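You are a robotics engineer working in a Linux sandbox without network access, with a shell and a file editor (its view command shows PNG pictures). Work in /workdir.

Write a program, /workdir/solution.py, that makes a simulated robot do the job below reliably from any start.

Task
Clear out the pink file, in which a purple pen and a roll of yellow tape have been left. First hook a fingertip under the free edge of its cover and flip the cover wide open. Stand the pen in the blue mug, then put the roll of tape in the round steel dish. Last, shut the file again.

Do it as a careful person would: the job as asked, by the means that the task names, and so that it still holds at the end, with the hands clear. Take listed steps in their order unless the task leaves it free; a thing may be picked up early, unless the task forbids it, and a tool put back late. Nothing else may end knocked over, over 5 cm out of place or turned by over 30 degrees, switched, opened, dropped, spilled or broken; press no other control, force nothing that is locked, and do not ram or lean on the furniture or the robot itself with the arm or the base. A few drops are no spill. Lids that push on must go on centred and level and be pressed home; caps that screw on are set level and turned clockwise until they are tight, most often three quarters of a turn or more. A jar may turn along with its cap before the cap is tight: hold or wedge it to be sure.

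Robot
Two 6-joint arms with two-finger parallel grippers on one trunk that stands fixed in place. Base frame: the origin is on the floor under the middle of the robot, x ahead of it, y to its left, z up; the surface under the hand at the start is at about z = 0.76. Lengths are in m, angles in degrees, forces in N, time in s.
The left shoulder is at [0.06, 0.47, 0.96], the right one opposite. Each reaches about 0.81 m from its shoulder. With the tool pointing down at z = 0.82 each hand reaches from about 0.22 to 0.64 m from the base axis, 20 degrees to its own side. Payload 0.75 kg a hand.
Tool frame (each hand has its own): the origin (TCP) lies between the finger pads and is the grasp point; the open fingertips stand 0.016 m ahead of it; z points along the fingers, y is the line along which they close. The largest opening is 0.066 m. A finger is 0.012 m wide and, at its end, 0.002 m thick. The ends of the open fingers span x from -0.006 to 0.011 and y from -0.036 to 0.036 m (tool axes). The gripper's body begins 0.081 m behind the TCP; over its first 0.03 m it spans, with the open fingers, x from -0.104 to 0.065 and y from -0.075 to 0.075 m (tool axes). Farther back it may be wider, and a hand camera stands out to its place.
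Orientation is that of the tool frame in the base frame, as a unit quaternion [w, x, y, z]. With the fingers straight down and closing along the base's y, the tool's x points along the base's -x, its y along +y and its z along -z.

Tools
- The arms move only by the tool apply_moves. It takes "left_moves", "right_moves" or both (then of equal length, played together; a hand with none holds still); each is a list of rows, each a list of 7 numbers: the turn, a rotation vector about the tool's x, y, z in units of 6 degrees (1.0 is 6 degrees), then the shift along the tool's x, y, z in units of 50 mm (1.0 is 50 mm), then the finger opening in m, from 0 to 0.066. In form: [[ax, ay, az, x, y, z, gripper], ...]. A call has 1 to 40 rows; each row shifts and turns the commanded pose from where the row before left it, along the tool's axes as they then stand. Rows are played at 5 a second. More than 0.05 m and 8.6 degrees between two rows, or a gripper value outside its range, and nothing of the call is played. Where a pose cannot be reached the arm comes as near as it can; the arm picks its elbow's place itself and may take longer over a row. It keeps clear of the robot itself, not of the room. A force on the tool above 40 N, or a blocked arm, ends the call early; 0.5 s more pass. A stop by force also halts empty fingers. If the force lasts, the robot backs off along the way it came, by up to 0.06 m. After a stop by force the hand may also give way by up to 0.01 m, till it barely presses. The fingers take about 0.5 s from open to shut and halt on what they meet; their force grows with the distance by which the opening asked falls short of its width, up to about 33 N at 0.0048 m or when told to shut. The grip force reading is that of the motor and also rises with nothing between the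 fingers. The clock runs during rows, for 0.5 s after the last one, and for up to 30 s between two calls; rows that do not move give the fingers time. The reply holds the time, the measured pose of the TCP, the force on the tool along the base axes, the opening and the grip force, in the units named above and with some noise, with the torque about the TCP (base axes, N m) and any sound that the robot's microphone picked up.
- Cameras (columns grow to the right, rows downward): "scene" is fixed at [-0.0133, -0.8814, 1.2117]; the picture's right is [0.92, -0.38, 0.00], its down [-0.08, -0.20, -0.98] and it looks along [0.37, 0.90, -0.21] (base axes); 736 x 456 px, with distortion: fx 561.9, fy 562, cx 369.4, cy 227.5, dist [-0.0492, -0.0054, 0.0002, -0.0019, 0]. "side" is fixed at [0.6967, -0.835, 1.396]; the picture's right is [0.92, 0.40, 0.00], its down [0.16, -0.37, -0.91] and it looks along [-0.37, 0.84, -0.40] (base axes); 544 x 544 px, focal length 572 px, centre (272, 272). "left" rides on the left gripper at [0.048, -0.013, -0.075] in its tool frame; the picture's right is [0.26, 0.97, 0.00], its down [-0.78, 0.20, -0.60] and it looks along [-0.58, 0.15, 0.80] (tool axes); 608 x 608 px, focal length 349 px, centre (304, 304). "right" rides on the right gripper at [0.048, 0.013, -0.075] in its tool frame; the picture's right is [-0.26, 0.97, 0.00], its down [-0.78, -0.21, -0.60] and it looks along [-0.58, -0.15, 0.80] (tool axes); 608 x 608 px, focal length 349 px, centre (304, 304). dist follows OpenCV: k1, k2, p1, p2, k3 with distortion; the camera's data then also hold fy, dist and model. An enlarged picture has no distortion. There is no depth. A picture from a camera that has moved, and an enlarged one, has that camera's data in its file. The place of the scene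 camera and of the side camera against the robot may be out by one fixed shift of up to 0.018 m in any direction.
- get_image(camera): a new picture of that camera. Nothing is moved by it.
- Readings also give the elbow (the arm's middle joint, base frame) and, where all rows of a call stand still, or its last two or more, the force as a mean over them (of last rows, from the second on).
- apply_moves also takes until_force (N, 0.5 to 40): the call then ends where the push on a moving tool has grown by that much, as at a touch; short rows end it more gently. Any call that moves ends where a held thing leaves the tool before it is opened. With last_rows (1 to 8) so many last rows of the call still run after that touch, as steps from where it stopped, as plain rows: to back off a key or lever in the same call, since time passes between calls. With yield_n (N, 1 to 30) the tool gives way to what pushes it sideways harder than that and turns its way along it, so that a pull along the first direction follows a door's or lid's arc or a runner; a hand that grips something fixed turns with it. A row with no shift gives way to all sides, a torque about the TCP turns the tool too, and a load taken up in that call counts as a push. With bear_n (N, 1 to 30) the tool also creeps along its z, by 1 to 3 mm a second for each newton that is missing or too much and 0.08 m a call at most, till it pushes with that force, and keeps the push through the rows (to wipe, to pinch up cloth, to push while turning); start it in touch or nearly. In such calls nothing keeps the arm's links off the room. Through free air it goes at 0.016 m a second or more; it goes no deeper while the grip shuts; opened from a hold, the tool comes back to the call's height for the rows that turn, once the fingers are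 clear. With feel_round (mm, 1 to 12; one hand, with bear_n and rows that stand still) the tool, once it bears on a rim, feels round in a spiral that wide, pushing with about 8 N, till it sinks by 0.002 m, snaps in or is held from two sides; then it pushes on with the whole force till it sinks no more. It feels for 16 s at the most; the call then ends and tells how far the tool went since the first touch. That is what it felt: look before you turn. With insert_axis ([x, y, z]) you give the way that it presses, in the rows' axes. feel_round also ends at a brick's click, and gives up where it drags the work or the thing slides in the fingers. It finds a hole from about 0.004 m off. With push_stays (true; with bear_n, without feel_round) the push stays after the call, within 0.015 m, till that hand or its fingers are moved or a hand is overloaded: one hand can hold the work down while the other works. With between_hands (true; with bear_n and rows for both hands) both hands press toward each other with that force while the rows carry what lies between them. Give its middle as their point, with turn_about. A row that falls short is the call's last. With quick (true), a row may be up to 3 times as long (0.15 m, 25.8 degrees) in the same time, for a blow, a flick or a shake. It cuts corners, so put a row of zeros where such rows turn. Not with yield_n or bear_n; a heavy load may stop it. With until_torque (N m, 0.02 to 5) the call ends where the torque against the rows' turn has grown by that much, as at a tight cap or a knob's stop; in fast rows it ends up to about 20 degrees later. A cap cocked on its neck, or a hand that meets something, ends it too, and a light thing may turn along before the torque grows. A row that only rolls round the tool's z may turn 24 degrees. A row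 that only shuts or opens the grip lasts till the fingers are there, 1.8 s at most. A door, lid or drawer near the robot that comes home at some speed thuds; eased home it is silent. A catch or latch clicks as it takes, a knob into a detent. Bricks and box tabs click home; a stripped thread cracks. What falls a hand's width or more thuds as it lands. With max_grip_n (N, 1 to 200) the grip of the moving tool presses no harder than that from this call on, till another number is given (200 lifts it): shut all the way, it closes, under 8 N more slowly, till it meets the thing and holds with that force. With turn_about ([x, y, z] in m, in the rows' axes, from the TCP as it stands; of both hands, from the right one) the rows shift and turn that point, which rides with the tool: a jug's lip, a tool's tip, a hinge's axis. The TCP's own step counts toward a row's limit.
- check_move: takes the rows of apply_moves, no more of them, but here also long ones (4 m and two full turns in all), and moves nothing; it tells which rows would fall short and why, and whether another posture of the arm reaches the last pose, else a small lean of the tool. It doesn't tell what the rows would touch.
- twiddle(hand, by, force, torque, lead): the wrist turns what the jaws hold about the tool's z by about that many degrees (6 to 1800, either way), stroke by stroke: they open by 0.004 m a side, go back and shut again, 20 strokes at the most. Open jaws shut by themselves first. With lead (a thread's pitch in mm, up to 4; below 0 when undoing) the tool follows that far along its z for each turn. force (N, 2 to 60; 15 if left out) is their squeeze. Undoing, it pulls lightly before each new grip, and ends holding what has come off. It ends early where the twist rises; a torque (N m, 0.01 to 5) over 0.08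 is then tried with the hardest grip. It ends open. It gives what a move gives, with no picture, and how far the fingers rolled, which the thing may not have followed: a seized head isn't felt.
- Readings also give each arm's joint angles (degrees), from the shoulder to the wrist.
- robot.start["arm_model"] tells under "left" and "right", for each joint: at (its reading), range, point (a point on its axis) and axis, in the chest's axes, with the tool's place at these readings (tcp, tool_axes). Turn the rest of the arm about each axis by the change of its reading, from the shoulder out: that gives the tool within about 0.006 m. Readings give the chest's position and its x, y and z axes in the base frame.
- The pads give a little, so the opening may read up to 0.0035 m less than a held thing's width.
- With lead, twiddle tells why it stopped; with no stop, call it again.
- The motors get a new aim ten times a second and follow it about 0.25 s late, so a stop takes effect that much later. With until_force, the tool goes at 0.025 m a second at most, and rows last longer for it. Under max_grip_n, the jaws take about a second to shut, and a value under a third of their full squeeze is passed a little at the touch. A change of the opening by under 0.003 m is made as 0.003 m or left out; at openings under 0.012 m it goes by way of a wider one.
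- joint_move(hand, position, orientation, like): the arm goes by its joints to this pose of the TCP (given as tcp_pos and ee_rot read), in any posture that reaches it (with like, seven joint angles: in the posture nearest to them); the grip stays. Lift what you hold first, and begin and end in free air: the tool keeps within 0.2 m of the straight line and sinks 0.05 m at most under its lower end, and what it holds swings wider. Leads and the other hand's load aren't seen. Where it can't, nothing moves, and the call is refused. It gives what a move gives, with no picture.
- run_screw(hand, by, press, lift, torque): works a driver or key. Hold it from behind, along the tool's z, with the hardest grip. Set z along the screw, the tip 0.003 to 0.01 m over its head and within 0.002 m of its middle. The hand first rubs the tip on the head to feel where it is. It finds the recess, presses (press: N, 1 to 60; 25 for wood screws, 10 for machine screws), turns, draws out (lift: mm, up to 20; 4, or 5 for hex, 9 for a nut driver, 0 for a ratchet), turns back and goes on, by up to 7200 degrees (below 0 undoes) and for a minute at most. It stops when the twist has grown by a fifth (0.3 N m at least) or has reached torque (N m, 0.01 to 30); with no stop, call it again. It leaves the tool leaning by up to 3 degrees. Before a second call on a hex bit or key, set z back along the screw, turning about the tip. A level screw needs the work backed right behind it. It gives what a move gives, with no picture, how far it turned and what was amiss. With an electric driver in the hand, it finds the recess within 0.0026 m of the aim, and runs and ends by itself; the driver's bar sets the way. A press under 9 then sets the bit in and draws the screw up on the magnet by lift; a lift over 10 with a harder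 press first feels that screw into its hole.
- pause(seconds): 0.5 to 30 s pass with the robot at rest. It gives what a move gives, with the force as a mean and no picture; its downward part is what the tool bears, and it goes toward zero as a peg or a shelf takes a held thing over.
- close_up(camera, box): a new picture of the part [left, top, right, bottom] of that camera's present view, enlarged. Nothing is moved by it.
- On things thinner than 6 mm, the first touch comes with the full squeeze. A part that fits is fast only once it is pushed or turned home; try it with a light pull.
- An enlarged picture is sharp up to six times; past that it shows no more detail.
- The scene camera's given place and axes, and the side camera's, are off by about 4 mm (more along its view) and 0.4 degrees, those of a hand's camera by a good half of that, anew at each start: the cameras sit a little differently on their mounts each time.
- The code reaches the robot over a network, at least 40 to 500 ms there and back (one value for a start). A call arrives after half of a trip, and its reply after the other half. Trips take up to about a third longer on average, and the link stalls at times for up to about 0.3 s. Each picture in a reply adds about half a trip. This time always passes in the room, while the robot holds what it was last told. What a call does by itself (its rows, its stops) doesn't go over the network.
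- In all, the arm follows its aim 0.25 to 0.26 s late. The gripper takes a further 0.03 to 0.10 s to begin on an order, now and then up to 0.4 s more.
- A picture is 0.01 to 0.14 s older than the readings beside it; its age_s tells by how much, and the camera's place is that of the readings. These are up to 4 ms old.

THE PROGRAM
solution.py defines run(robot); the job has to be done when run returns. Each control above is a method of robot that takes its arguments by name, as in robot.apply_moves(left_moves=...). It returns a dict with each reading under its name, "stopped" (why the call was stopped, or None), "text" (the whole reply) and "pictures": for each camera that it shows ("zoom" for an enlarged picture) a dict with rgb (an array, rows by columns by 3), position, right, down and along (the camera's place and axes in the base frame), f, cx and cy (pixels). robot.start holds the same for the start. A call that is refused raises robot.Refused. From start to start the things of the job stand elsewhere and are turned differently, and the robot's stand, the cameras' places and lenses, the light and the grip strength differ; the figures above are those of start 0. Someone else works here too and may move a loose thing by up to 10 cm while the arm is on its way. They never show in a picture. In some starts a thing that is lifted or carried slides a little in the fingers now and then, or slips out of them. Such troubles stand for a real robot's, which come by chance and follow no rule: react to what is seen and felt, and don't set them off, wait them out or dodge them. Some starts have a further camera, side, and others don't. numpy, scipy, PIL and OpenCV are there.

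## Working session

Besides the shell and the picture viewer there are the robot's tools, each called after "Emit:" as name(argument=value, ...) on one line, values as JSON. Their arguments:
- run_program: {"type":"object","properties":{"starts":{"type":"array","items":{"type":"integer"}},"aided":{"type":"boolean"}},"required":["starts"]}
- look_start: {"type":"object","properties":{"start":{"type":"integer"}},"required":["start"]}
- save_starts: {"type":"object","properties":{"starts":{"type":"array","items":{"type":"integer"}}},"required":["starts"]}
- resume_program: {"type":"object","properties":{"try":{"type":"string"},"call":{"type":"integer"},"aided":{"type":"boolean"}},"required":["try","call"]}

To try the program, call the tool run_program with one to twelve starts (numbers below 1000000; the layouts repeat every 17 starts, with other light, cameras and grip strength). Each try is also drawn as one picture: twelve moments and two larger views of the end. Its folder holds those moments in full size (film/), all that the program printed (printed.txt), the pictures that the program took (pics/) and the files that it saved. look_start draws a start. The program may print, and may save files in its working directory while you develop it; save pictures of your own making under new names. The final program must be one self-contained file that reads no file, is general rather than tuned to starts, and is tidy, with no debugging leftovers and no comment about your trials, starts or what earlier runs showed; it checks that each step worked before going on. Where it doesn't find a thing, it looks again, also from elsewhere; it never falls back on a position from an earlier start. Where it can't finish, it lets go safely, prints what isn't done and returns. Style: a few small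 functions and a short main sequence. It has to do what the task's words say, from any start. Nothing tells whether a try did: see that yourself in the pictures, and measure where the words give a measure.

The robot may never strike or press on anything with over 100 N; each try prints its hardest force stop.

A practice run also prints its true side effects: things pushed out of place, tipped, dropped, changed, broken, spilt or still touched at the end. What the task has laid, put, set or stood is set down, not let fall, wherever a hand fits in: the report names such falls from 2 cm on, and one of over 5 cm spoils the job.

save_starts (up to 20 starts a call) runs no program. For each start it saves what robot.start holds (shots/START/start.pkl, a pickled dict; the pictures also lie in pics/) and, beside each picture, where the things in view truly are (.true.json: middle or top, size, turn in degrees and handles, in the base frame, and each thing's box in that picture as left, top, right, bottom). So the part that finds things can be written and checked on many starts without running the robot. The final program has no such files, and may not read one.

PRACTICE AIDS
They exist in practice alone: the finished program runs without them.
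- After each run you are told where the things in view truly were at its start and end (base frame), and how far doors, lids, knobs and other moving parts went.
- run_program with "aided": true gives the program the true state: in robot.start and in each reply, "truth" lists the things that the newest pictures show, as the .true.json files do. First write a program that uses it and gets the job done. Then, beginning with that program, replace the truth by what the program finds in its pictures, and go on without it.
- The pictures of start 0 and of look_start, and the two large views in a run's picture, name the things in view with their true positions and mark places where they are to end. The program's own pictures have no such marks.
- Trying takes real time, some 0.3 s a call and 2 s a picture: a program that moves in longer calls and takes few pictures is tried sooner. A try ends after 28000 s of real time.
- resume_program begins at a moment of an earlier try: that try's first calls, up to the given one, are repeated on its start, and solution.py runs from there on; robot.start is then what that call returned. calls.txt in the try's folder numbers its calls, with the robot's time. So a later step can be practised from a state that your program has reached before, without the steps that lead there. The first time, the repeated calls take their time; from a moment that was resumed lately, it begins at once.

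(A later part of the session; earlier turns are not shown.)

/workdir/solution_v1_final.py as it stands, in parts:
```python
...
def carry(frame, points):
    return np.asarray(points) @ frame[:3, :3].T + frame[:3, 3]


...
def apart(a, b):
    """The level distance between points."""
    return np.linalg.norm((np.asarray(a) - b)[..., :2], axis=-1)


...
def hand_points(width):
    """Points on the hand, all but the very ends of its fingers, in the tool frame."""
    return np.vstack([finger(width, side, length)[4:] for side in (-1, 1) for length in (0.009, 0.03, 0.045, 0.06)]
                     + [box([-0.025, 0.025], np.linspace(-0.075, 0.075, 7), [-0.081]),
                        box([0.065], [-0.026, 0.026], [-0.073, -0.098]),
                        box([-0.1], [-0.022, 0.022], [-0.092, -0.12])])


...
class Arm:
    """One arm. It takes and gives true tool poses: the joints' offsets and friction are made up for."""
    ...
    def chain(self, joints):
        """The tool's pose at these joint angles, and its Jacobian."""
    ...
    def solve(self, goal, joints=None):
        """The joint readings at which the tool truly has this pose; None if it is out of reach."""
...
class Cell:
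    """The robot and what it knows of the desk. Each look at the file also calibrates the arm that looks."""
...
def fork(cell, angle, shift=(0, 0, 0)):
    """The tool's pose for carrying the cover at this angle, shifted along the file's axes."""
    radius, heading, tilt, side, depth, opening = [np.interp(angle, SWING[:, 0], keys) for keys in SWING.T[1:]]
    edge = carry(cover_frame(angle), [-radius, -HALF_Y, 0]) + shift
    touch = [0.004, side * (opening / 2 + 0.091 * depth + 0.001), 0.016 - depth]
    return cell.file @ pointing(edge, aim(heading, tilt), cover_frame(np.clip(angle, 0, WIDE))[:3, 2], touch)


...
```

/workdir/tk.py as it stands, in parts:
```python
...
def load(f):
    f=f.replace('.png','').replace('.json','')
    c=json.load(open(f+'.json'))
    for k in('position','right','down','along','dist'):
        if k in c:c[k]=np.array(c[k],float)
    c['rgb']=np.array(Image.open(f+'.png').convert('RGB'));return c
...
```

```bash
cd /workdir && grep -E "offsets|plan|step|STOP" runs/028_start1010/log.txt | cut -c1-190
```

```text
offsets [-0.3  0.2 -0.2  2.1 -2.6 -2.4]
  plan -13.5 [63.9 39.8 88.2 36.2 26.1 35.9] [274.2  72.2 805. ]
  plan -9.9 [63.1 36.7 93.8 57.7 22.3 14.5] [271.7  69.7 821.8]
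  plan -6.3 [ 62.2  34.2  98.6  83.2  22.3 -10.9] [270.1  67.  838.5]
  plan -2.7 [ 61.3  32.3 102.8 104.2  25.9 -31.9] [269.5  64.1 854.9]
  plan 2.5 [ 60.1  30.3 105.7 115.3  30.9 -40. ] [271.7  61.  876.8]
  plan 12.5 [ 57.8  26.9 106.1 115.   34.5 -28.7] [284.2  57.9 915. ]
  plan 22.5 [ 55.2  24.6 104.6 112.   37.2 -15.2] [302.3  55.3 949.9]
  plan 32.5 [ 52.6  23.1 100.3 102.8  37.2   4.8] [325.8  53.8 980.6]
  plan 42.5 [49.7 23.2 94.7 94.2 38.4 24.1] [ 354.    52.3 1006.8]
  plan 52.5 [46.6 24.9 87.9 86.9 40.7 41.8] [ 386.1   50.6 1027.8]
  plan 62.5 [43.8 29.  79.8 82.3 42.7 56.6] [ 423.6   51.7 1035.7]
  plan 72.5 [42.1 36.6 71.2 82.3 42.  66.2] [ 465.2   61.4 1014.6]
  plan 82.5 [41.4 42.  68.2 86.2 39.8 71. ] [489.8  64.8 980.9]
  plan 92.5 [41.6 46.3 67.7 92.8 36.9 73.1] [502.3  68.  943.7]
  plan 102.5 [42.1 48.3 66.5 94.8 34.3 81. ] [509.5  71.7 929.5]
  plan 112.5 [42.6 49.7 64.5 94.5 31.8 92.1] [515.9  76.6 923.9]
  plan 122.5 [ 42.3  52.1  61.3  94.2  31.1 103.7] [527.1  78.5 916.9]
  plan 132.5 [ 41.7  54.7  58.3  94.6  31.1 114.8] [538.2  78.8 908.1]
  plan 142.5 [ 41.3  57.1  56.   95.9  31.  125.1] [547.1  78.6 898.4]
  plan 152.5 [ 41.   59.   54.5  98.   30.8 134.1] [553.6  77.7 888.2]
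  plan 162.5 [ 40.8  60.5  53.9 101.2  30.8 141.7] [557.8  76.2 878. ]
  plan 172.5 [ 40.7  61.7  53.8 104.3  30.8 146.4] [559.8  75.  868.7]
  plan 182.5 [ 40.8  62.8  52.9 104.8  30.8 145.8] [560.   76.6 861.6]
   step 0 tcp [274.9  70.4 811.6] J [63.4 38.5 90.5 43.7 24.2 27.7] F [ 8.9 14.1 -9.8] T [-17.  18.  20.] w 66.1 [('file cover', -12.1)]
   step 3 tcp [272.6  68.7 824.9] J [62.8 36.2 94.6 61.6 22.2  9.9] F [ 8.4 14.6 -9.8] T [-8.  7. 19.] w 66.1 [('file cover', -9.3)]
   step 6 tcp [270.9  66.1 836.6] J [ 62.2  34.3  98.5  81.6  22.1 -10.1] F [  6.3  15.5 -10.8] T [ -9. -24. -23.] w 66.1 [('file cover', -6.5)]
   step 9 tcp [272.1  64.9 848.9] J [ 61.6  32.9 101.4  98.5  23.7 -26.6] F [ 6.7 15.3 -9.7] T [-17. -19. -21.] w 66.1 [('file cover', -3.8)]
   step 12 tcp [271.   61.7 861.9] J [ 60.8  31.5 104.4 110.9  27.7 -39.2] F [ 7.9 14.9 -9.5] T [-23. -19. -17.] w 66.1 [('file cover', -0.9)]
   step 15 tcp [274.5  59.5 883.3] J [ 59.6  29.5 105.8 114.2  31.2 -36.8] F [  4.1  11.  -11.3] T [-13.  -9. -25.] w 66.1 [('file cover', 4.6)]
   step 18 tcp [283.8  57.1 913.5] J [ 57.8  26.9 106.1 114.   34.3 -28.6] F [ 6.7 13.  -8.4] T [-17.  -6. -27.] w 66.1 [('file cover', 12.7)]
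   step 21 tcp [298.2  56.7 942.9] J [ 55.8  25.2 104.9 113.1  36.9 -19.8] F [-1.1  0.4 -9.3] T [-20.  -6. -28.] w 66.1 [('file cover', 20.9)]
   step 24 tcp [312.4  56.1 967.3] J [ 54.2  23.6 102.3 106.9  36.7  -5.4] F [  0.3   1.4 -10.9] T [23. 12. 19.] w 66.1 [('file cover', 28.3)]
   step 27 tcp [331.   55.5 989.3] J [ 52.3  22.9  98.7 100.1  36.8   9.6] F [  0.4   3.5 -10. ] T [-10.  -5. -31.] w 66.1 [('file cover', 35.8)]
   step 30 tcp [ 353.2   53.7 1010.6] J [50.  22.9 94.4 93.6 37.9 23.9] F [-11.5 -10.2   0.9] T [ -7.  -4. -33.] w 66.1 [('file cover', 43.6)]
   step 33 tcp [ 377.    52.6 1026.6] J [47.7 24.1 89.2 87.5 39.6 38. ] F [-12.8 -10.5  -0.2] T [ -2.  -7. -31.] w 66.1 [('file cover', 51.2)]
   step 36 tcp [ 402.2   51.6 1039.7] J [45.4 26.1 83.6 83.2 41.7 50.1] F [-12.6 -11.7  -0.4] T [  3.  -6. -30.] w 66.1 [('file cover', 58.5)]
   step 39 tcp [ 432.1   56.  1034.7] J [43.6 30.6 77.3 81.6 42.5 58.7] F [-15.2 -11.9  -0.6] T [-10. -16. -23.] w 63.0 [('file cover', 65.6)]
   step 42 tcp [ 463.7   62.5 1019.6] J [42.2 36.3 70.6 81.1 42.2 66.3] F [-15.2 -12.4   1.8] T [-3.  0. 36.] w 52.9 [('file cover', 74.3)]
   step 45 tcp [484.8  65.3 997.1] J [41.5 40.5 67.8 83.9 40.6 70.4] F [-12.6 -11.8   3.6] T [-2.  1. 36.] w 47.9 [('file cover', 80.8)]
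   step 48 tcp [495.9  68.1 967.9] J [41.5 44.  67.1 88.  38.6 72.5] F [-14.1 -13.2   4.1] T [ 0. -2. 35.] w 42.8 [('file cover', 85.3)]
   step 51 tcp [508.   68.9 942.2] J [41.5 47.1 66.6 93.4 36.2 74. ] F [ -9.4 -11.1   4.3] T [ 4. -1. 29.] w 35.8 [('file cover', 94.8)]
   step 54 tcp [514.2  70.6 936. ] J [41.7 48.2 65.4 93.3 34.4 81.9] F [ -8.7 -11.1   4.1] T [ 5.  8. 26.] w 35.8 [('file cover', 108.9)]
   step 57 tcp [519.4  73.9 932. ] J [42.1 49.2 64.  93.  32.4 90.1] F [-14.  -13.8   5.4] T [14. 14. 22.] w 36.1 [('file cover', 112.2)]
   step 60 tcp [525.   76.9 926.9] J [42.3 50.6 62.3 93.2 31.1 98. ] F [-13.7 -14.2   4.9] T [ 1. -5. 28.] w 36.1 [('file cover', 116.0)]
   step 63 tcp [532.   79.4 921.1] J [ 42.1  52.6  59.7  92.7  31.  107.3] F [-15.1 -13.7   5.6] T [12.  6. 34.] w 39.2 [('file cover', 122.1)]
   step 66 tcp [542.8  78.5 914.1] J [ 41.5  54.8  57.1  93.1  30.9 115.3] F [-15.  -13.8   5.4] T [-13. -18.  -4.] w 39.2 [('file cover', 129.7)]
   step 69 tcp [549.2  78.  907.8] J [ 41.2  56.3  55.6  93.9  30.7 123. ] F [-11.9 -11.9   5.4] T [-1. -9. 25.] w 42.3 [('file cover', 136.0)]
   step 72 tcp [556.2  76.6 898.1] J [ 40.8  58.2  54.   95.3  30.6 130.3] F [-16.4 -15.4   6.5] T [  3.  -2. -12.] w 45.6 [('file cover', 145.1)]
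   step 75 tcp [561.5  75.  891.2] J [ 40.5  59.5  53.1  97.2  30.5 136.4] F [-8.1 -9.6  5.9] T [-4. -4. 36.] w 45.6 [('file cover', 150.5)]
   step 78 tcp [564.7  72.9 882.8] J [ 40.3  60.5  53.   99.8  30.4 141.8] F [-10.4 -12.4   5.2] T [-14. -15.   4.] w 49.0 [('file cover', 157.3)]
   step 81 tcp [565.9  70.8 870.4] J [ 40.2  61.6  53.2 102.1  30.3 146.9] F [1.9 2.  2.7] T [-19. -21. -17.] w 49.0 [('file cover', 166.7)]
   step 84 tcp [565.7  74.7 870.7] J [ 40.4  62.4  51.9 102.3  30.5 147.7] F [-15.5 -14.5   7.9] T [-17.  -7. -22.] w 58.2 [('file cover', 170.0)]
   step 87 tcp [563.6  76.9 867.1] J [ 40.7  62.8  51.9 103.5  30.4 146.5] F [-13.7 -12.8   7. ] T [ 9. -1. 29.] w 66.1 [('file cover', 170.0)]
offsets [-0.3 -0.4  0.5  1.9 -2.6 -2.3]
  plan 185.0 [ 41.3  62.4  54.7 109.2  30.  141.6] [556.1  75.8 859.8]
  plan 175.0 [ 41.2  61.3  55.5 108.5  30.  142.4] [556.4  74.2 866.9]
  plan 165.0 [ 41.2  60.2  55.8 106.2  29.9 139.6] [554.9  74.5 875.4]
  plan 155.0 [ 41.4  58.8  56.1 102.6  29.8 132.6] [551.3  76.3 885.7]
  plan 145.0 [ 41.7  57.   57.3  99.9  29.8 124.1] [545.4  77.5 895.9]
  plan 135.0 [ 42.1  54.8  59.2  98.2  29.9 114.4] [537.1  78.  905.7]
  plan 125.0 [ 42.6  52.3  61.9  97.4  29.9 103.7] [526.5  78.  914.8]
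  plan 115.0 [43.3 49.7 65.2 97.3 29.9 92.5] [513.8  77.6 922.7]
  plan 105.0 [42.7 48.2 67.2 97.6 32.5 81.2] [507.5  72.5 928. ]
  plan 95.0 [42.3 46.9 68.9 97.4 34.9 71.1] [500.4  69.  934.4]
  plan 85.0 [41.9 42.7 69.2 89.7 37.6 69.9] [490.   65.4 971.7]
  plan 75.0 [42.4 38.1 70.2 84.  40.1 67.2] [ 470.7   64.3 1008.1]
  plan 65.0 [44.  30.6 78.4 83.5 40.9 58.2] [ 430.6   55.1 1031.2]
  plan 55.0 [46.7 25.5 86.4 86.7 39.6 45.2] [ 390.6   52.  1032.1]
  plan 45.0 [49.9 23.6 93.2 94.  37.2 27.7] [ 357.7   54.3 1012.5]
  plan 35.0 [ 53.   23.3  98.9 102.8  35.8   8.5] [328.4  56.4 987.6]
  plan 25.0 [ 55.7  24.5 103.3 112.5  35.6 -11.8] [303.7  58.4 958. ]
  plan 15.0 [ 58.3  26.8 105.4 117.8  34.1 -27.6] [284.3  60.9 924.1]
  plan 5.0 [ 60.7  29.9 105.3 118.4  30.5 -38.9] [270.4  64.3 886.6]
  plan -1.8 [ 62.1  32.5 102.9 111.2  25.8 -37.4] [265.6  67.4 858.9]
  plan -5.4 [ 63.   34.3  98.9  90.6  21.5 -16.9] [266.1  70.4 842.6]
  plan -9.0 [63.8 36.7 94.1 63.3 20.7 10.4] [267.6  73.2 826. ]
  plan -12.6 [64.5 39.7 88.6 39.2 24.  34.3] [269.8  75.6 809.2]
   step 0 tcp [558.8  74.9 868.3] J [ 41.1  61.7  54.5 107.9  29.9 142.2] F [ 17.2  15.9 -12.4] T [21.  3. 20.] w 63.0 [('file cover', 170.0)]
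   step 3 tcp [557.7  74.2 867.4] J [ 41.1  61.4  54.8 106.3  29.7 143.4] F [ 19.7  16.7 -15.2] T [28.  1. 24.] w 52.9 [('file cover', 170.0)]
   step 6 tcp [556.4  74.2 867.5] J [ 41.1  61.2  54.8 104.5  29.7 140.7] F [  7.3   7.1 -15.3] T [ -4.   1. -18.] w 50.4 [('file cover', 169.5)]
   step 9 tcp [555.5  74.9 874.4] J [ 41.1  60.4  54.6 101.1  29.6 136.8] F [  1.2   2.1 -13.1] T [  7.   8. -31.] w 47.6 [('file cover', 161.8)]
   step 12 tcp [551.3  75.6 883.8] J [ 41.3  58.8  55.6  98.8  29.6 130.5] F [ 17.6  15.5 -15.5] T [ 12.  11. -12.] w 45.1 [('file cover', 152.8)]
   step 15 tcp [547.   75.7 893.5] J [ 41.5  57.1  56.9  97.5  29.6 123.1] F [ 20.1  17.2 -16.2] T [  4.   1. -20.] w 42.3 [('file cover', 144.4)]
   step 18 tcp [541.4  75.9 904.5] J [ 41.8  55.1  58.4  95.7  29.5 116.5] F [ 16.   14.4 -12.2] T [ -2.   0. -24.] w 42.3 [('file cover', 136.0)]
   step 21 tcp [535.2  74.5 913.3] J [ 42.   53.1  60.6  96.   29.7 107.7] F [ 18.3  15.7 -11.7] T [  1.   4. -31.] w 39.2 [('file cover', 128.2)]
   step 24 tcp [526.1  74.8 921.7] J [42.5 51.  62.8 95.5 29.7 99.8] F [ 18.7  15.5 -11. ] T [19. 13. 20.] w 36.4 [('file cover', 119.5)]
   step 27 tcp [517.   74.  925.1] J [42.9 49.3 65.2 95.9 29.9 90.7] F [18.  16.1 -8.8] T [-17.  -8. -24.] w 36.4 [('file cover', 113.7)]
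   step 30 tcp [509.1  72.7 929.1] J [42.7 48.3 66.7 96.4 32.2 82.2] F [17.5 16.8 -8.7] T [ -9.  -3. -27.] w 36.4 [('file cover', 108.8)]
   step 33 tcp [504.6  70.6 937.7] J [42.4 47.1 67.7 96.2 33.9 74.2] F [15.7 15.5 -8.6] T [-10.  -5. -32.] w 36.4 [('file cover', 105.1)]
   step 36 tcp [496.8  67.3 956.8] J [42.1 44.5 68.6 91.9 35.8 71.6] F [15.6 15.2 -6.9] T [ -4.  -2. -33.] w 39.5 [('file cover', 100.2)]
   step 39 tcp [486.9  65.7 984.8] J [42.  41.4 68.8 87.  38.  70.3] F [14.  15.3 -6.1] T [ -1.   1. -35.] w 45.4 [('file cover', 95.8)]
   step 42 tcp [ 472.8   64.2 1013.5] J [42.3 37.9 69.5 82.9 39.9 68.1] F [17.3 16.3 -4.3] T [  0.  -2. -34.] w 48.4 [('file cover', 91.1)]
   step 45 tcp [ 444.4   56.4 1028.9] J [43.3 32.4 75.6 82.2 40.7 61.5] F [16.8 14.6 -2.4] T [-1.  2. -3.] w 58.2 [('file cover', 77.5)]
   step 48 tcp [ 410.3   51.4 1042.1] J [45.1 27.  81.8 82.4 40.8 54. ] F [14.2 14.7 -3. ] T [-8. -5.  5.] w 63.3 [('file cover', 61.5)]
   step 51 tcp [ 382.9   53.  1030.2] J [47.5 24.8 87.5 86.6 38.9 42.3] F [14.8 15.3 -4.3] T [ 1.  4. 34.] w 63.6 [('file cover', 53.7)]
   step 54 tcp [ 358.7   53.9 1014.9] J [49.8 23.4 92.7 92.1 37.1 29.1] F [13.  13.5 -4.8] T [ 4.  6. 28.] w 63.6 [('file cover', 46.3)]
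   step 57 tcp [337.   54.3 995.9] J [52.  22.9 97.4 99.  35.8 14.2] F [10.8 13.9 -4.6] T [-16. -12. -16.] w 63.6 [('file cover', 38.9)]
   step 60 tcp [316.1  55.5 974.5] J [ 54.3  23.2 101.4 106.5  35.   -1.2] F [ 1.5 -1.1  4.3] T [ 9.  0. 25.] w 63.6 [('file cover', 31.1)]
   step 63 tcp [300.7  57.3 950.6] J [ 56.1  24.8 104.1 113.9  35.3 -16.6] F [1.3 1.3 6.3] T [-25. -12. -19.] w 63.6 [('file cover', 23.5)]
   step 66 tcp [287.9  59.9 925.4] J [ 58.   26.6 105.2 116.9  33.7 -27.6] F [ 1.9 -0.4  6. ] T [14.  0. 27.] w 63.6 [('file cover', 16.2)]
   step 69 tcp [276.5  61.6 897.4] J [ 59.8  28.7 105.3 116.7  30.9 -34.8] F [-1.1 -4.3  4.6] T [22. 16. 11.] w 63.6 [('file cover', 8.4)]
   step 72 tcp [270.3  65.3 869.6] J [ 61.2  31.7 104.3 117.3  28.6 -44.2] F [ -4.6 -12.8   5.1] T [22. 10. 21.] w 63.6 [('file cover', 1.5)]
   step 75 tcp [271.3  68.  856.9] J [ 61.9  32.9 101.5 106.1  24.2 -33.1] F [ -5.6 -13.8   4.2] T [20. 16. 15.] w 63.6 [('file cover', -1.1)]
   step 78 tcp [271.2  70.2 845.2] J [ 62.6  34.2  98.4  88.9  21.3 -15.8] F [ -5.6 -13.4   5. ] T [10. 18. 19.] w 63.6 [('file cover', -3.6)]
   step 81 tcp [271.6  71.7 832.4] J [63.2 35.9 95.1 68.9 20.6  4.2] F [ -4.9 -13.    5.5] T [ 2. 13.  4.] w 63.6 [('file cover', -6.5)]
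   step 84 tcp [273.9  73.3 820.8] J [63.8 37.8 91.5 49.6 21.6 23.3] F [ -7.1 -13.9   3.5] T [ 15. -15. -21.] w 63.6 [('file cover', -9.1)]
   step 87 tcp [276.6  74.7 807. ] J [64.3 40.4 87.  33.1 25.2 39.9] F [ -7.2 -15.6   3.3] T [ 22. -16. -14.] w 63.6 [('file cover', -12.0)]
```

```bash
cd /workdir && cat > fr1.py <<'E'
from dbg import *
import dbg,re
G=vars(dbg);G['debug']=lambda *a:None;G['keep']=lambda *a:0
np.set_printoptions(precision=2,suppress=True)
class Rb: pass
r=Rb();r.start=pickle.load(open('shots/1010/start.pkl','rb'))
a=Arm(r,'right')
for l in open('runs/028_start1010/log.txt'):
    if 'step' in l:
        v=[np.array(x.split(),float) for x in re.findall(r'\[([-\d\. ]+)\]',l)]
        J,F,T=np.radians(v[1]),v[2],v[3]/100
        S=a.chain(J)[1]
        print(l.split()[1],v[1],'|F|',round(np.linalg.norm(F),1),'tau',S.T@np.r_[T,F])
E
python3 fr1.py
```

```text
0 [63.4 38.5 90.5 43.7 24.2 27.7] |F| 19.3 tau [-1.68  3.31 -2.26  0.   -1.83 -0.05]
3 [62.8 36.2 94.6 61.6 22.2  9.9] |F| 19.5 tau [-1.38  3.37 -2.32  0.1  -1.7  -0.09]
6 [ 62.2  34.3  98.5  81.6  22.1 -10.1] |F| 19.9 tau [-0.53  4.03 -1.89  0.24 -1.6  -0.02]
9 [ 61.6  32.9 101.4  98.5  23.7 -26.6] |F| 19.3 tau [-0.75  3.74 -1.98  0.32 -1.45 -0.02]
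12 [ 60.8  31.5 104.4 110.9  27.7 -39.2] |F| 19.4 tau [-1.42  3.86 -1.9   0.39 -1.65 -0.07]
15 [ 59.6  29.5 105.8 114.2  31.2 -36.8] |F| 16.3 tau [-0.2   5.56  0.62  0.02 -1.62  0.04]
18 [ 57.8  26.9 106.1 114.   34.3 -28.6] |F| 16.9 tau [-1.06  4.19 -0.9   0.41 -1.71  0.06]
21 [ 55.8  25.2 104.9 113.1  36.9 -19.8] |F| 9.4 tau [ 0.39  5.38  3.76 -0.8  -1.33  0.04]
24 [ 54.2  23.6 102.3 106.9  36.7  -5.4] |F| 11.0 tau [ 0.37  6.08  3.85 -0.86 -0.87  0.05]
27 [ 52.3  22.9  98.7 100.1  36.8   9.6] |F| 10.6 tau [ 0.38  5.88  3.4  -0.78 -1.16  0.06]
30 [50.  22.9 94.4 93.6 37.9 23.9] |F| 15.4 tau [ 2.84 -1.26  2.75 -0.69  1.67  0.07]
33 [47.7 24.1 89.2 87.5 39.6 38. ] |F| 16.6 tau [ 3.19 -0.98  3.08 -0.77  2.01  0.04]
36 [45.4 26.1 83.6 83.2 41.7 50.1] |F| 17.2 tau [ 2.42 -1.14  2.96 -0.72  2.06  0.04]
39 [43.6 30.6 77.3 81.6 42.5 58.7] |F| 19.3 tau [ 3.5  -1.05  3.21 -0.93  2.57 -0.08]
42 [42.2 36.3 70.6 81.1 42.2 66.3] |F| 19.7 tau [ 3.62 -2.25  2.2  -0.63  3.16 -0.11]
45 [41.5 40.5 67.8 83.9 40.6 70.4] |F| 17.6 tau [ 2.27 -2.97  1.17 -0.39  2.57 -0.1 ]
48 [41.5 44.  67.1 88.  38.6 72.5] |F| 19.7 tau [ 2.39 -2.9   1.5  -0.53  2.68 -0.12]
51 [41.5 47.1 66.6 93.4 36.2 74. ] |F| 15.2 tau [ 0.56 -2.72  0.72 -0.3   1.68 -0.09]
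54 [41.7 48.2 65.4 93.3 34.4 81.9] |F| 14.7 tau [ 0.1  -2.47  0.77 -0.21  1.46  0.01]
57 [42.1 49.2 64.  93.  32.4 90.1] |F| 20.4 tau [ 1.72 -3.2   1.2  -0.2   2.27  0.09]
60 [42.3 50.6 62.3 93.2 31.1 98. ] |F| 20.3 tau [ 1.4  -2.84  1.32 -0.45  2.07 -0.13]
63 [ 42.1  52.6  59.7  92.7  31.  107.3] |F| 21.1 tau [ 2.41 -3.22  1.07 -0.27  2.5  -0.02]
66 [ 41.5  54.8  57.1  93.1  30.9 115.3] |F| 21.1 tau [ 1.76 -2.99  1.06 -0.45  1.94 -0.19]
69 [ 41.2  56.3  55.6  93.9  30.7 123. ] |F| 17.7 tau [ 1.15 -3.08  0.41 -0.28  1.8  -0.16]
72 [ 40.8  58.2  54.   95.3  30.6 130.3] |F| 23.4 tau [ 1.47 -3.36  0.91 -0.19  2.06  0.02]
75 [ 40.5  59.5  53.1  97.2  30.5 136.4] |F| 13.9 tau [ 0.12 -3.46 -0.5  -0.1   1.37 -0.15]
78 [ 40.3  60.5  53.   99.8  30.4 141.8] |F| 17.0 tau [-0.36 -2.6   0.44 -0.31  1.14 -0.19]
81 [ 40.2  61.6  53.2 102.1  30.3 146.9] |F| 3.9 tau [-0.22 -2.25 -1.71  0.17 -0.21 -0.21]
84 [ 40.4  62.4  51.9 102.3  30.5 147.7] |F| 22.6 tau [ 1.15 -3.86  0.29 -0.2   1.79 -0.06]
87 [ 40.7  62.8  51.9 103.5  30.4 146.5] |F| 20.0 tau [ 1.57 -3.48  0.16 -0.19  2.13 -0.06]
0 [ 41.1  61.7  54.5 107.9  29.9 142.2] |F| 26.5 tau [-1.53  6.8   1.07 -0.02 -2.29  0.05]
3 [ 41.1  61.4  54.8 106.3  29.7 143.4] |F| 30.0 tau [-2.48  8.51  1.71 -0.11 -2.78  0.04]
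6 [ 41.1  61.2  54.8 104.5  29.7 140.7] |F| 18.4 tau [-0.75 10.23  4.83 -0.85 -2.05  0.04]
9 [ 41.1  60.4  54.6 101.1  29.6 136.8] |F| 13.3 tau [ 0.05  9.35  5.32 -0.85 -1.22  0.18]
12 [ 41.3  58.8  55.6  98.8  29.6 130.5] |F| 28.1 tau [-2.39  9.43  2.52 -0.23 -2.89  0.17]
15 [ 41.5  57.1  56.9  97.5  29.6 123.1] |F| 31.0 tau [-3.1   9.88  2.29 -0.28 -3.37  0.08]
18 [ 41.8  55.1  58.4  95.7  29.5 116.5] |F| 24.7 tau [-2.3   7.55  1.49 -0.17 -2.68  0.07]
21 [ 42.   53.1  60.6  96.   29.7 107.7] |F| 26.8 tau [-3.1   7.2   0.78  0.06 -3.04  0.13]
24 [42.5 51.  62.8 95.5 29.7 99.8] |F| 26.7 tau [-3.04  6.78  0.35  0.11 -2.57  0.11]
27 [42.9 49.3 65.2 95.9 29.9 90.7] |F| 25.7 tau [-2.96  5.35 -0.63  0.14 -2.89 -0.04]
30 [42.7 48.3 66.7 96.4 32.2 82.2] |F| 25.8 tau [-2.51  5.29 -0.77  0.28 -2.89  0.03]
33 [42.4 47.1 67.7 96.2 33.9 74.2] |F| 23.7 tau [-2.17  5.42 -0.36  0.19 -2.8   0.03]
36 [42.1 44.5 68.6 91.9 35.8 71.6] |F| 22.8 tau [-2.32  4.58 -0.91  0.34 -2.83  0.07]
39 [42.  41.4 68.8 87.  38.  70.3] |F| 21.6 tau [-1.54  4.55 -0.77  0.31 -2.67  0.11]
42 [42.3 37.9 69.5 82.9 39.9 68.1] |F| 24.2 tau [-3.09  3.99 -1.76  0.48 -3.39  0.08]
45 [43.3 32.4 75.6 82.2 40.7 61.5] |F| 22.4 tau [-3.47  2.99 -2.44  0.59 -3.1   0.03]
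48 [45.1 27.  81.8 82.4 40.8 54. ] |F| 20.7 tau [-2.4   3.46 -2.02  0.39 -2.66 -0.07]
51 [47.5 24.8 87.5 86.6 38.9 42.3] |F| 21.7 tau [-2.67  4.03 -2.01  0.41 -2.47 -0.08]
54 [49.8 23.4 92.7 92.1 37.1 29.1] |F| 19.3 tau [-2.69  3.83 -1.71  0.42 -2.17 -0.04]
57 [52.  22.9 97.4 99.  35.8 14.2] |F| 18.2 tau [-2.16  3.35 -1.9   0.48 -2.15 -0.06]
60 [ 54.3  23.2 101.4 106.5  35.   -1.2] |F| 4.7 tau [-0.81 -2.54 -1.79  0.35  0.4  -0.08]
63 [ 56.1  24.8 104.1 113.9  35.3 -16.6] |F| 6.6 tau [-0.58 -3.46 -2.77  0.59  0.31 -0.05]
66 [ 58.   26.6 105.2 116.9  33.7 -27.6] |F| 6.3 tau [-0.83 -3.55 -2.59  0.45  0.76 -0.1 ]
69 [ 59.8  28.7 105.3 116.7  30.9 -34.8] |F| 6.4 tau [-0.19 -2.46 -0.56  0.19  0.76  0.1 ]
72 [ 61.2  31.7 104.3 117.3  28.6 -44.2] |F| 14.5 tau [ 0.13 -1.88  2.2  -0.44  0.74 -0.01]
75 [ 61.9  32.9 101.5 106.1  24.2 -33.1] |F| 15.5 tau [ 0.42 -1.    3.14 -0.48  0.75  0.05]
78 [ 62.6  34.2  98.4  88.9  21.3 -15.8] |F| 15.4 tau [ 0.55 -1.21  2.99 -0.42  1.1   0.02]
81 [63.2 35.9 95.1 68.9 20.6  4.2] |F| 14.9 tau [ 0.09 -1.32  2.79 -0.29  1.18  0.06]
84 [63.8 37.8 91.5 49.6 21.6 23.3] |F| 16.0 tau [ 0.8   0.03  3.97 -0.31  1.66  0.07]
87 [64.3 40.4 87.  33.1 25.2 39.9] |F| 17.5 tau [ 0.5   0.55  4.6  -0.34  2.18  0.03]
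```

```bash
cd /workdir && cat > fr1.py <<'E'
from dbg import *
import dbg,re
G=vars(dbg);G['debug']=lambda *a:None;G['keep']=lambda *a:0
np.set_printoptions(precision=2,suppress=True)
class Rb: pass
r=Rb();r.start=pickle.load(open('shots/1010/start.pkl','rb'))
a=Arm(r,'right')
for l in open('runs/028_start1010/log.txt'):
    if 'step' in l:
        v=[np.array(x.split(),float) for x in re.findall(r'\[([-\d\. ]+)\]',l)]
        J,F,T=np.radians(v[1]),v[2],v[3]/100
        fr,S=a.chain(J)
        W=S[3:]+np.cross(S[:3].T,-0.2*fr[:3,2]).T
        print(l.split()[1],v[1],'|F|',round(np.linalg.norm(F),1),'tauW',(W.T@F)[:3],'wrist',(S[:3].T@T)[3:])
E
python3 fr1.py
```

```text
0 [63.4 38.5 90.5 43.7 24.2 27.7] |F| 19.3 tauW [-0.77  4.72 -0.85] wrist [-0.06  0.31 -0.05]
3 [62.8 36.2 94.6 61.6 22.2  9.9] |F| 19.5 tauW [-0.36  4.62 -1.07] wrist [-0.1   0.19 -0.09]
6 [ 62.2  34.3  98.5  81.6  22.1 -10.1] |F| 19.9 tauW [ 0.72  4.91 -1.02] wrist [-0.03 -0.34 -0.02]
9 [ 61.6  32.9 101.4  98.5  23.7 -26.6] |F| 19.3 tauW [ 0.59  4.32 -1.41] wrist [-0.03 -0.33 -0.02]
12 [ 60.8  31.5 104.4 110.9  27.7 -39.2] |F| 19.4 tauW [ 0.15  4.11 -1.65] wrist [-0.07 -0.34 -0.07]
15 [ 59.6  29.5 105.8 114.2  31.2 -36.8] |F| 16.3 tauW [ 0.83  4.85 -0.08] wrist [ 0.08 -0.28  0.04]
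18 [ 57.8  26.9 106.1 114.   34.3 -28.6] |F| 16.9 tauW [ 0.51  3.95 -1.14] wrist [ 0.08 -0.31  0.06]
21 [ 55.8  25.2 104.9 113.1  36.9 -19.8] |F| 9.4 tauW [0.47 3.81 2.19] wrist [ 0.06 -0.34  0.04]
24 [ 54.2  23.6 102.3 106.9  36.7  -5.4] |F| 11.0 tauW [0.24 4.65 2.42] wrist [0.08 0.31 0.05]
27 [ 52.3  22.9  98.7 100.1  36.8   9.6] |F| 10.6 tauW [0.78 4.56 2.08] wrist [ 0.08 -0.32  0.06]
30 [50.  22.9 94.4 93.6 37.9 23.9] |F| 15.4 tauW [ 0.99 -2.15  1.85] wrist [ 0.08 -0.33  0.07]
33 [47.7 24.1 89.2 87.5 39.6 38. ] |F| 16.6 tauW [ 1.08 -2.06  2.  ] wrist [ 0.06 -0.31  0.04]
36 [45.4 26.1 83.6 83.2 41.7 50.1] |F| 17.2 tauW [ 0.35 -2.26  1.85] wrist [ 0.08 -0.3   0.04]
39 [43.6 30.6 77.3 81.6 42.5 58.7] |F| 19.3 tauW [ 0.91 -2.32  1.94] wrist [-0.1  -0.28 -0.08]
42 [42.2 36.3 70.6 81.1 42.2 66.3] |F| 19.7 tauW [ 0.52 -3.26  1.19] wrist [-0.13  0.34 -0.12]
45 [41.5 40.5 67.8 83.9 40.6 70.4] |F| 17.6 tauW [-0.26 -3.54  0.6 ] wrist [-0.12  0.34 -0.1 ]
48 [41.5 44.  67.1 88.  38.6 72.5] |F| 19.7 tauW [-0.29 -3.46  0.93] wrist [-0.14  0.32 -0.12]
51 [41.5 47.1 66.6 93.4 36.2 74. ] |F| 15.2 tauW [-1.12 -2.88  0.55] wrist [-0.1   0.28 -0.09]
54 [41.7 48.2 65.4 93.3 34.4 81.9] |F| 14.7 tauW [-1.35 -2.7   0.54] wrist [-0.02  0.27  0.01]
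57 [42.1 49.2 64.  93.  32.4 90.1] |F| 20.4 tauW [-0.46 -3.57  0.83] wrist [0.1  0.28 0.09]
60 [42.3 50.6 62.3 93.2 31.1 98. ] |F| 20.3 tauW [-0.7  -3.22  0.94] wrist [-0.13  0.25 -0.13]
63 [ 42.1  52.6  59.7  92.7  31.  107.3] |F| 21.1 tauW [-0.02 -3.53  0.76] wrist [-0.01  0.36 -0.02]
66 [ 41.5  54.8  57.1  93.1  30.9 115.3] |F| 21.1 tauW [-0.22 -3.27  0.77] wrist [-0.19 -0.12 -0.19]
69 [ 41.2  56.3  55.6  93.9  30.7 123. ] |F| 17.7 tauW [-0.63 -3.12  0.37] wrist [-0.16  0.21 -0.16]
72 [ 40.8  58.2  54.   95.3  30.6 130.3] |F| 23.4 tauW [-0.53 -3.54  0.74] wrist [ 0.05 -0.1   0.02]
75 [ 40.5  59.5  53.1  97.2  30.5 136.4] |F| 13.9 tauW [-1.16 -3.16 -0.21] wrist [-0.19  0.31 -0.15]
78 [ 40.3  60.5  53.   99.8  30.4 141.8] |F| 17.0 tauW [-1.55 -2.56  0.48] wrist [-0.2  -0.04 -0.19]
81 [ 40.2  61.6  53.2 102.1  30.3 146.9] |F| 3.9 tauW [ 0.17 -1.62 -1.08] wrist [-0.18 -0.26 -0.21]
84 [ 40.4  62.4  51.9 102.3  30.5 147.7] |F| 22.6 tauW [-0.57 -3.69  0.46] wrist [-0.07 -0.28 -0.06]
87 [ 40.7  62.8  51.9 103.5  30.4 146.5] |F| 20.0 tauW [-0.44 -3.2   0.44] wrist [-0.07  0.3  -0.05]
0 [ 41.1  61.7  54.5 107.9  29.9 142.2] |F| 26.5 tauW [0.38 5.97 0.24] wrist [0.07 0.28 0.05]
3 [ 41.1  61.4  54.8 106.3  29.7 143.4] |F| 30.0 tauW [-0.2   7.47  0.67] wrist [0.09 0.35 0.04]
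6 [ 41.1  61.2  54.8 104.5  29.7 140.7] |F| 18.4 tauW [0.31 8.19 2.79] wrist [ 0.06 -0.18  0.05]
9 [ 41.1  60.4  54.6 101.1  29.6 136.8] |F| 13.3 tauW [0.45 7.29 3.27] wrist [ 0.23 -0.23  0.18]
12 [ 41.3  58.8  55.6  98.8  29.6 130.5] |F| 28.1 tauW [0.02 8.24 1.33] wrist [ 0.2  -0.04  0.17]
15 [ 41.5  57.1  56.9  97.5  29.6 123.1] |F| 31.0 tauW [-0.24  8.81  1.21] wrist [ 0.11 -0.16  0.08]
18 [ 41.8  55.1  58.4  95.7  29.5 116.5] |F| 24.7 tauW [0.04 6.85 0.78] wrist [ 0.08 -0.23  0.07]
21 [ 42.   53.1  60.6  96.   29.7 107.7] |F| 26.8 tauW [-0.32  6.73  0.31] wrist [ 0.16 -0.27  0.13]
24 [42.5 51.  62.8 95.5 29.7 99.8] |F| 26.7 tauW [-0.66  6.52  0.09] wrist [0.13 0.28 0.11]
27 [42.9 49.3 65.2 95.9 29.9 90.7] |F| 25.7 tauW [-0.25  5.38 -0.6 ] wrist [-0.06 -0.3  -0.04]
30 [42.7 48.3 66.7 96.4 32.2 82.2] |F| 25.8 tauW [ 0.26  5.35 -0.71] wrist [ 0.04 -0.28  0.03]
33 [42.4 47.1 67.7 96.2 33.9 74.2] |F| 23.7 tauW [ 0.46  5.35 -0.43] wrist [ 0.04 -0.34  0.03]
36 [42.1 44.5 68.6 91.9 35.8 71.6] |F| 22.8 tauW [ 0.43  4.84 -0.66] wrist [ 0.09 -0.32  0.07]
39 [42.  41.4 68.8 87.  38.  70.3] |F| 21.6 tauW [ 1.05  4.9  -0.42] wrist [ 0.12 -0.33  0.11]
42 [42.3 37.9 69.5 82.9 39.9 68.1] |F| 24.2 tauW [ 0.21  4.85 -0.9 ] wrist [ 0.09 -0.33  0.08]
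45 [43.3 32.4 75.6 82.2 40.7 61.5] |F| 22.4 tauW [-0.44  4.06 -1.37] wrist [ 0.02 -0.02  0.03]
48 [45.1 27.  81.8 82.4 40.8 54. ] |F| 20.7 tauW [ 0.15  4.36 -1.12] wrist [-0.1   0.02 -0.07]
51 [47.5 24.8 87.5 86.6 38.9 42.3] |F| 21.7 tauW [-0.26  4.81 -1.23] wrist [-0.1   0.33 -0.07]
54 [49.8 23.4 92.7 92.1 37.1 29.1] |F| 19.3 tauW [-0.54  4.37 -1.17] wrist [-0.06  0.28 -0.04]
57 [52.  22.9 97.4 99.  35.8 14.2] |F| 18.2 tauW [ 0.02  3.77 -1.47] wrist [-0.09 -0.24 -0.06]
60 [ 54.3  23.2 101.4 106.5  35.   -1.2] |F| 4.7 tauW [-0.78 -1.81 -1.06] wrist [-0.1   0.25 -0.08]
63 [ 56.1  24.8 104.1 113.9  35.3 -16.6] |F| 6.6 tauW [-0.15 -2.5  -1.81] wrist [-0.07 -0.33 -0.05]
66 [ 58.   26.6 105.2 116.9  33.7 -27.6] |F| 6.3 tauW [-0.75 -2.44 -1.47] wrist [-0.12  0.28 -0.1 ]
69 [ 59.8  28.7 105.3 116.7  30.9 -34.8] |F| 6.4 tauW [-0.5  -2.01 -0.1 ] wrist [0.1  0.27 0.1 ]
72 [ 61.2  31.7 104.3 117.3  28.6 -44.2] |F| 14.5 tauW [-0.89 -2.24  1.84] wrist [-0.02  0.32 -0.01]
75 [ 61.9  32.9 101.5 106.1  24.2 -33.1] |F| 15.5 tauW [-0.67 -1.94  2.21] wrist [0.06 0.29 0.05]
78 [ 62.6  34.2  98.4  88.9  21.3 -15.8] |F| 15.4 tauW [-0.52 -2.36  1.83] wrist [0.02 0.28 0.02]
81 [63.2 35.9 95.1 68.9 20.6  4.2] |F| 14.9 tauW [-0.67 -2.64  1.47] wrist [0.07 0.12 0.06]
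84 [63.8 37.8 91.5 49.6 21.6 23.3] |F| 16.0 tauW [ 0.11 -1.79  2.15] wrist [ 0.08 -0.29  0.07]
87 [64.3 40.4 87.  33.1 25.2 39.9] |F| 17.5 tauW [-0.13 -1.71  2.34] wrist [ 0.05 -0.3   0.03]
```

```bash
cd /workdir && cat > fr2.py <<'E'
from dbg import *
import dbg,re
G=vars(dbg);G['debug']=lambda *a:None;G['keep']=lambda *a:0
np.set_printoptions(precision=1,suppress=True)
class Rb: pass
r=Rb();r.start=pickle.load(open('shots/1010/start.pkl','rb'))
c=Cell(r);a=c.right
a.offsets=np.radians([-0.3,-0.4,0.5,1.9,-2.6,-2.3])
def reading(j,w2,w3):
    fr,S=a.chain(j);W=(S[3:]+np.cross(S[:3].T,-0.2*fr[:3,2]).T)[:,:3]
    lever=apart(carry(fr,[0,0,-0.2]),a.points[0])
    t2=(22*lever-5.2) if w2<0 else -6*lever
    t3=0.42*t2*0+( (-1.2+10*(lever-0.45)) if w3>0 else 2.2)
    return np.linalg.norm(np.linalg.solve(W.T,[0,t2,t3]))
def path(place,verbose=False):
    c.place=np.array(place);j=a.solve(fork(c,G['BEYOND'],[-0.08,-0.08,0.12]))
    if j is None:return 'no start'
    out=[];prev=None
    for ang in G['ANGLES'][::-1]:
        g=fork(c,ang);j0=j;j=a.solve(g,j)
        if j is None:return f'fail at {ang:.1f} {np.degrees(j0)}'
        if prev is not None and np.abs(j-j0).max()>0.8:return f'jump at {ang}'
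        P=carry(np.linalg.inv(c.file)@g,hand_points(np.interp(ang,G['SWING'][:,0],G['SWING'][:,6])))
        out.append((ang,*np.degrees(j),reading(j,np.sign(j[1]-j0[1]),np.sign(j[2]-j0[2])),np.degrees(np.abs(j-j0).max())*(prev is not None),1000*P[P[:,1]<-0.19][:,2].min()));prev=1
    o=np.array(out)
    if verbose:print(o[::3])
    return f'elbow min {o[:,3].min():.0f} J5 {o[:,5].min():.0f} J6 {o[:,6].min():.0f}..{o[:,6].max():.0f} F {o[1:,7].max():.1f} step {o[:,8].max():.1f} low(far) {o[o[:,0]>90,9].min():.0f}'
if __name__=='__main__':
    print(path([0.3739,0.2062,0],True))
    for p in [(0.375,0.209,0.035),(0.375,0.215,0.06),(0.378,0.22,0.08),(0.38,0.225,0.1),(0.37,0.21,-0.06),(0.37,0.15,0),(0.37,0.1,0),(0.37,-0.15,0)]:print(p,path(p))
E
python3 fr2.py
```

```text
[[185.   41.1  63.1  53.1 106.8  30.4 143.9  36.3   0.   45.3]
 [177.5  41.   62.4  53.6 106.2  30.4 144.6  35.5   0.3  50.6]
 [170.   40.9  61.4  54.5 106.   30.4 144.8  34.9   0.3  55.9]
 [162.5  41.   60.6  54.2 102.9  30.3 140.2  17.6   1.6  63.3]
 [155.   41.1  59.5  54.5 100.3  30.3 134.7  34.8   1.9  72.2]
 [147.5  41.3  58.2  55.3  98.3  30.4 128.4  34.3   2.2  82.7]
 [140.   41.6  56.6  56.7  96.9  30.5 121.4  33.4   2.4  87.4]
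 [132.5  42.   54.9  58.5  96.   30.6 113.7  32.4   2.6  87.9]
 [125.   42.4  53.   60.6  95.5  30.6 105.5  31.2   2.8  89.9]
 [117.5  42.8  50.9  63.1  95.5  30.6  97.   29.9   2.9  93.2]
 [110.   42.7  49.5  65.1  95.9  31.9  88.2  29.    2.9  95.8]
 [102.5  42.3  48.5  66.5  96.   33.8  80.   28.4   2.6  99.6]
 [ 95.   42.   47.5  67.7  95.9  35.5  72.5  27.9   2.5 105.4]
 [ 87.5  41.6  44.4  67.8  90.2  37.7  71.5  27.8   1.8 131.9]
 [ 80.   41.7  41.   68.4  85.6  39.8  69.6  27.4   1.4 159.1]
 [ 72.5  42.4  36.8  71.1  83.   41.3  65.7  26.3   2.2 184.5]
 [ 65.   43.6  31.1  77.4  82.8  41.9  58.7  24.1   2.4 204. ]
 [ 57.5  45.5  26.6  83.7  84.4  41.3  49.8  22.3   4.  213.1]
 [ 50.   47.8  24.7  89.3  89.3  39.3  37.2  21.    4.3 205.6]
 [ 42.5  50.1  23.6  94.3  95.   37.7  23.6  20.    4.6 196.2]
 [ 35.   52.4  23.5  98.5 101.6  36.6   9.2   5.9   4.9 183.2]
 [ 27.5  54.4  24.2 102.  108.6  36.4  -5.8   6.1   5.1 159.7]
 [ 20.   56.3  25.8 104.8 115.6  36.9 -21.    6.2   5.  135.1]
 [ 12.5  58.3  27.5 105.4 116.4  33.9 -29.4   6.2   2.8 115.5]
 [  5.   60.1  29.9 105.2 116.7  31.2 -37.9  16.5   2.8  93. ]
 [ -0.9  61.3  32.2 103.8 113.3  28.  -40.2  16.8   3.3  74.3]
 [ -3.6  62.   33.3 101.  100.7  24.1 -27.6  17.3   4.7  66.6]
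 [ -6.3  62.7  34.8  97.8  83.6  21.7 -10.6  17.9   6.2  58.9]
 [ -9.   63.3  36.7  94.2  63.7  21.4   9.2  18.6   6.7  51.2]
 [-11.7  63.9  38.9  90.2  45.4  23.4  27.5  19.5   5.7  43.5]]
elbow min 53 J5 21 J6 -43..145 F 35.7 step 6.7 low(far) 45
(0.375, 0.209, 0.035) elbow min 45 J5 24 J6 -40..154 F 42.7 step 5.9 low(far) 45
(0.375, 0.215, 0.06) fail at 185.0 [ 39.2  33.7  85.5 106.5  35.7 141.4]
(0.378, 0.22, 0.08) fail at 185.0 [ 39.   35.8  81.6 102.8  36.4 145.1]
(0.38, 0.225, 0.1) fail at 185.0 [ 38.9  37.9  77.8  99.4  37.1 148.5]
(0.37, 0.21, -0.06) elbow min 62 J5 17 J6 -50..132 F 30.4 step 9.0 low(far) 45
(0.37, 0.15, 0) elbow min 70 J5 21 J6 -52..132 F 27.0 step 6.5 low(far) 45
(0.37, 0.1, 0) elbow min 80 J5 21 J6 -56..127 F 23.8 step 6.2 low(far) 45
(0.37, -0.15, 0) elbow min 102 J5 36 J6 -65..122 F 18.9 step 4.9 low(far) 45
```

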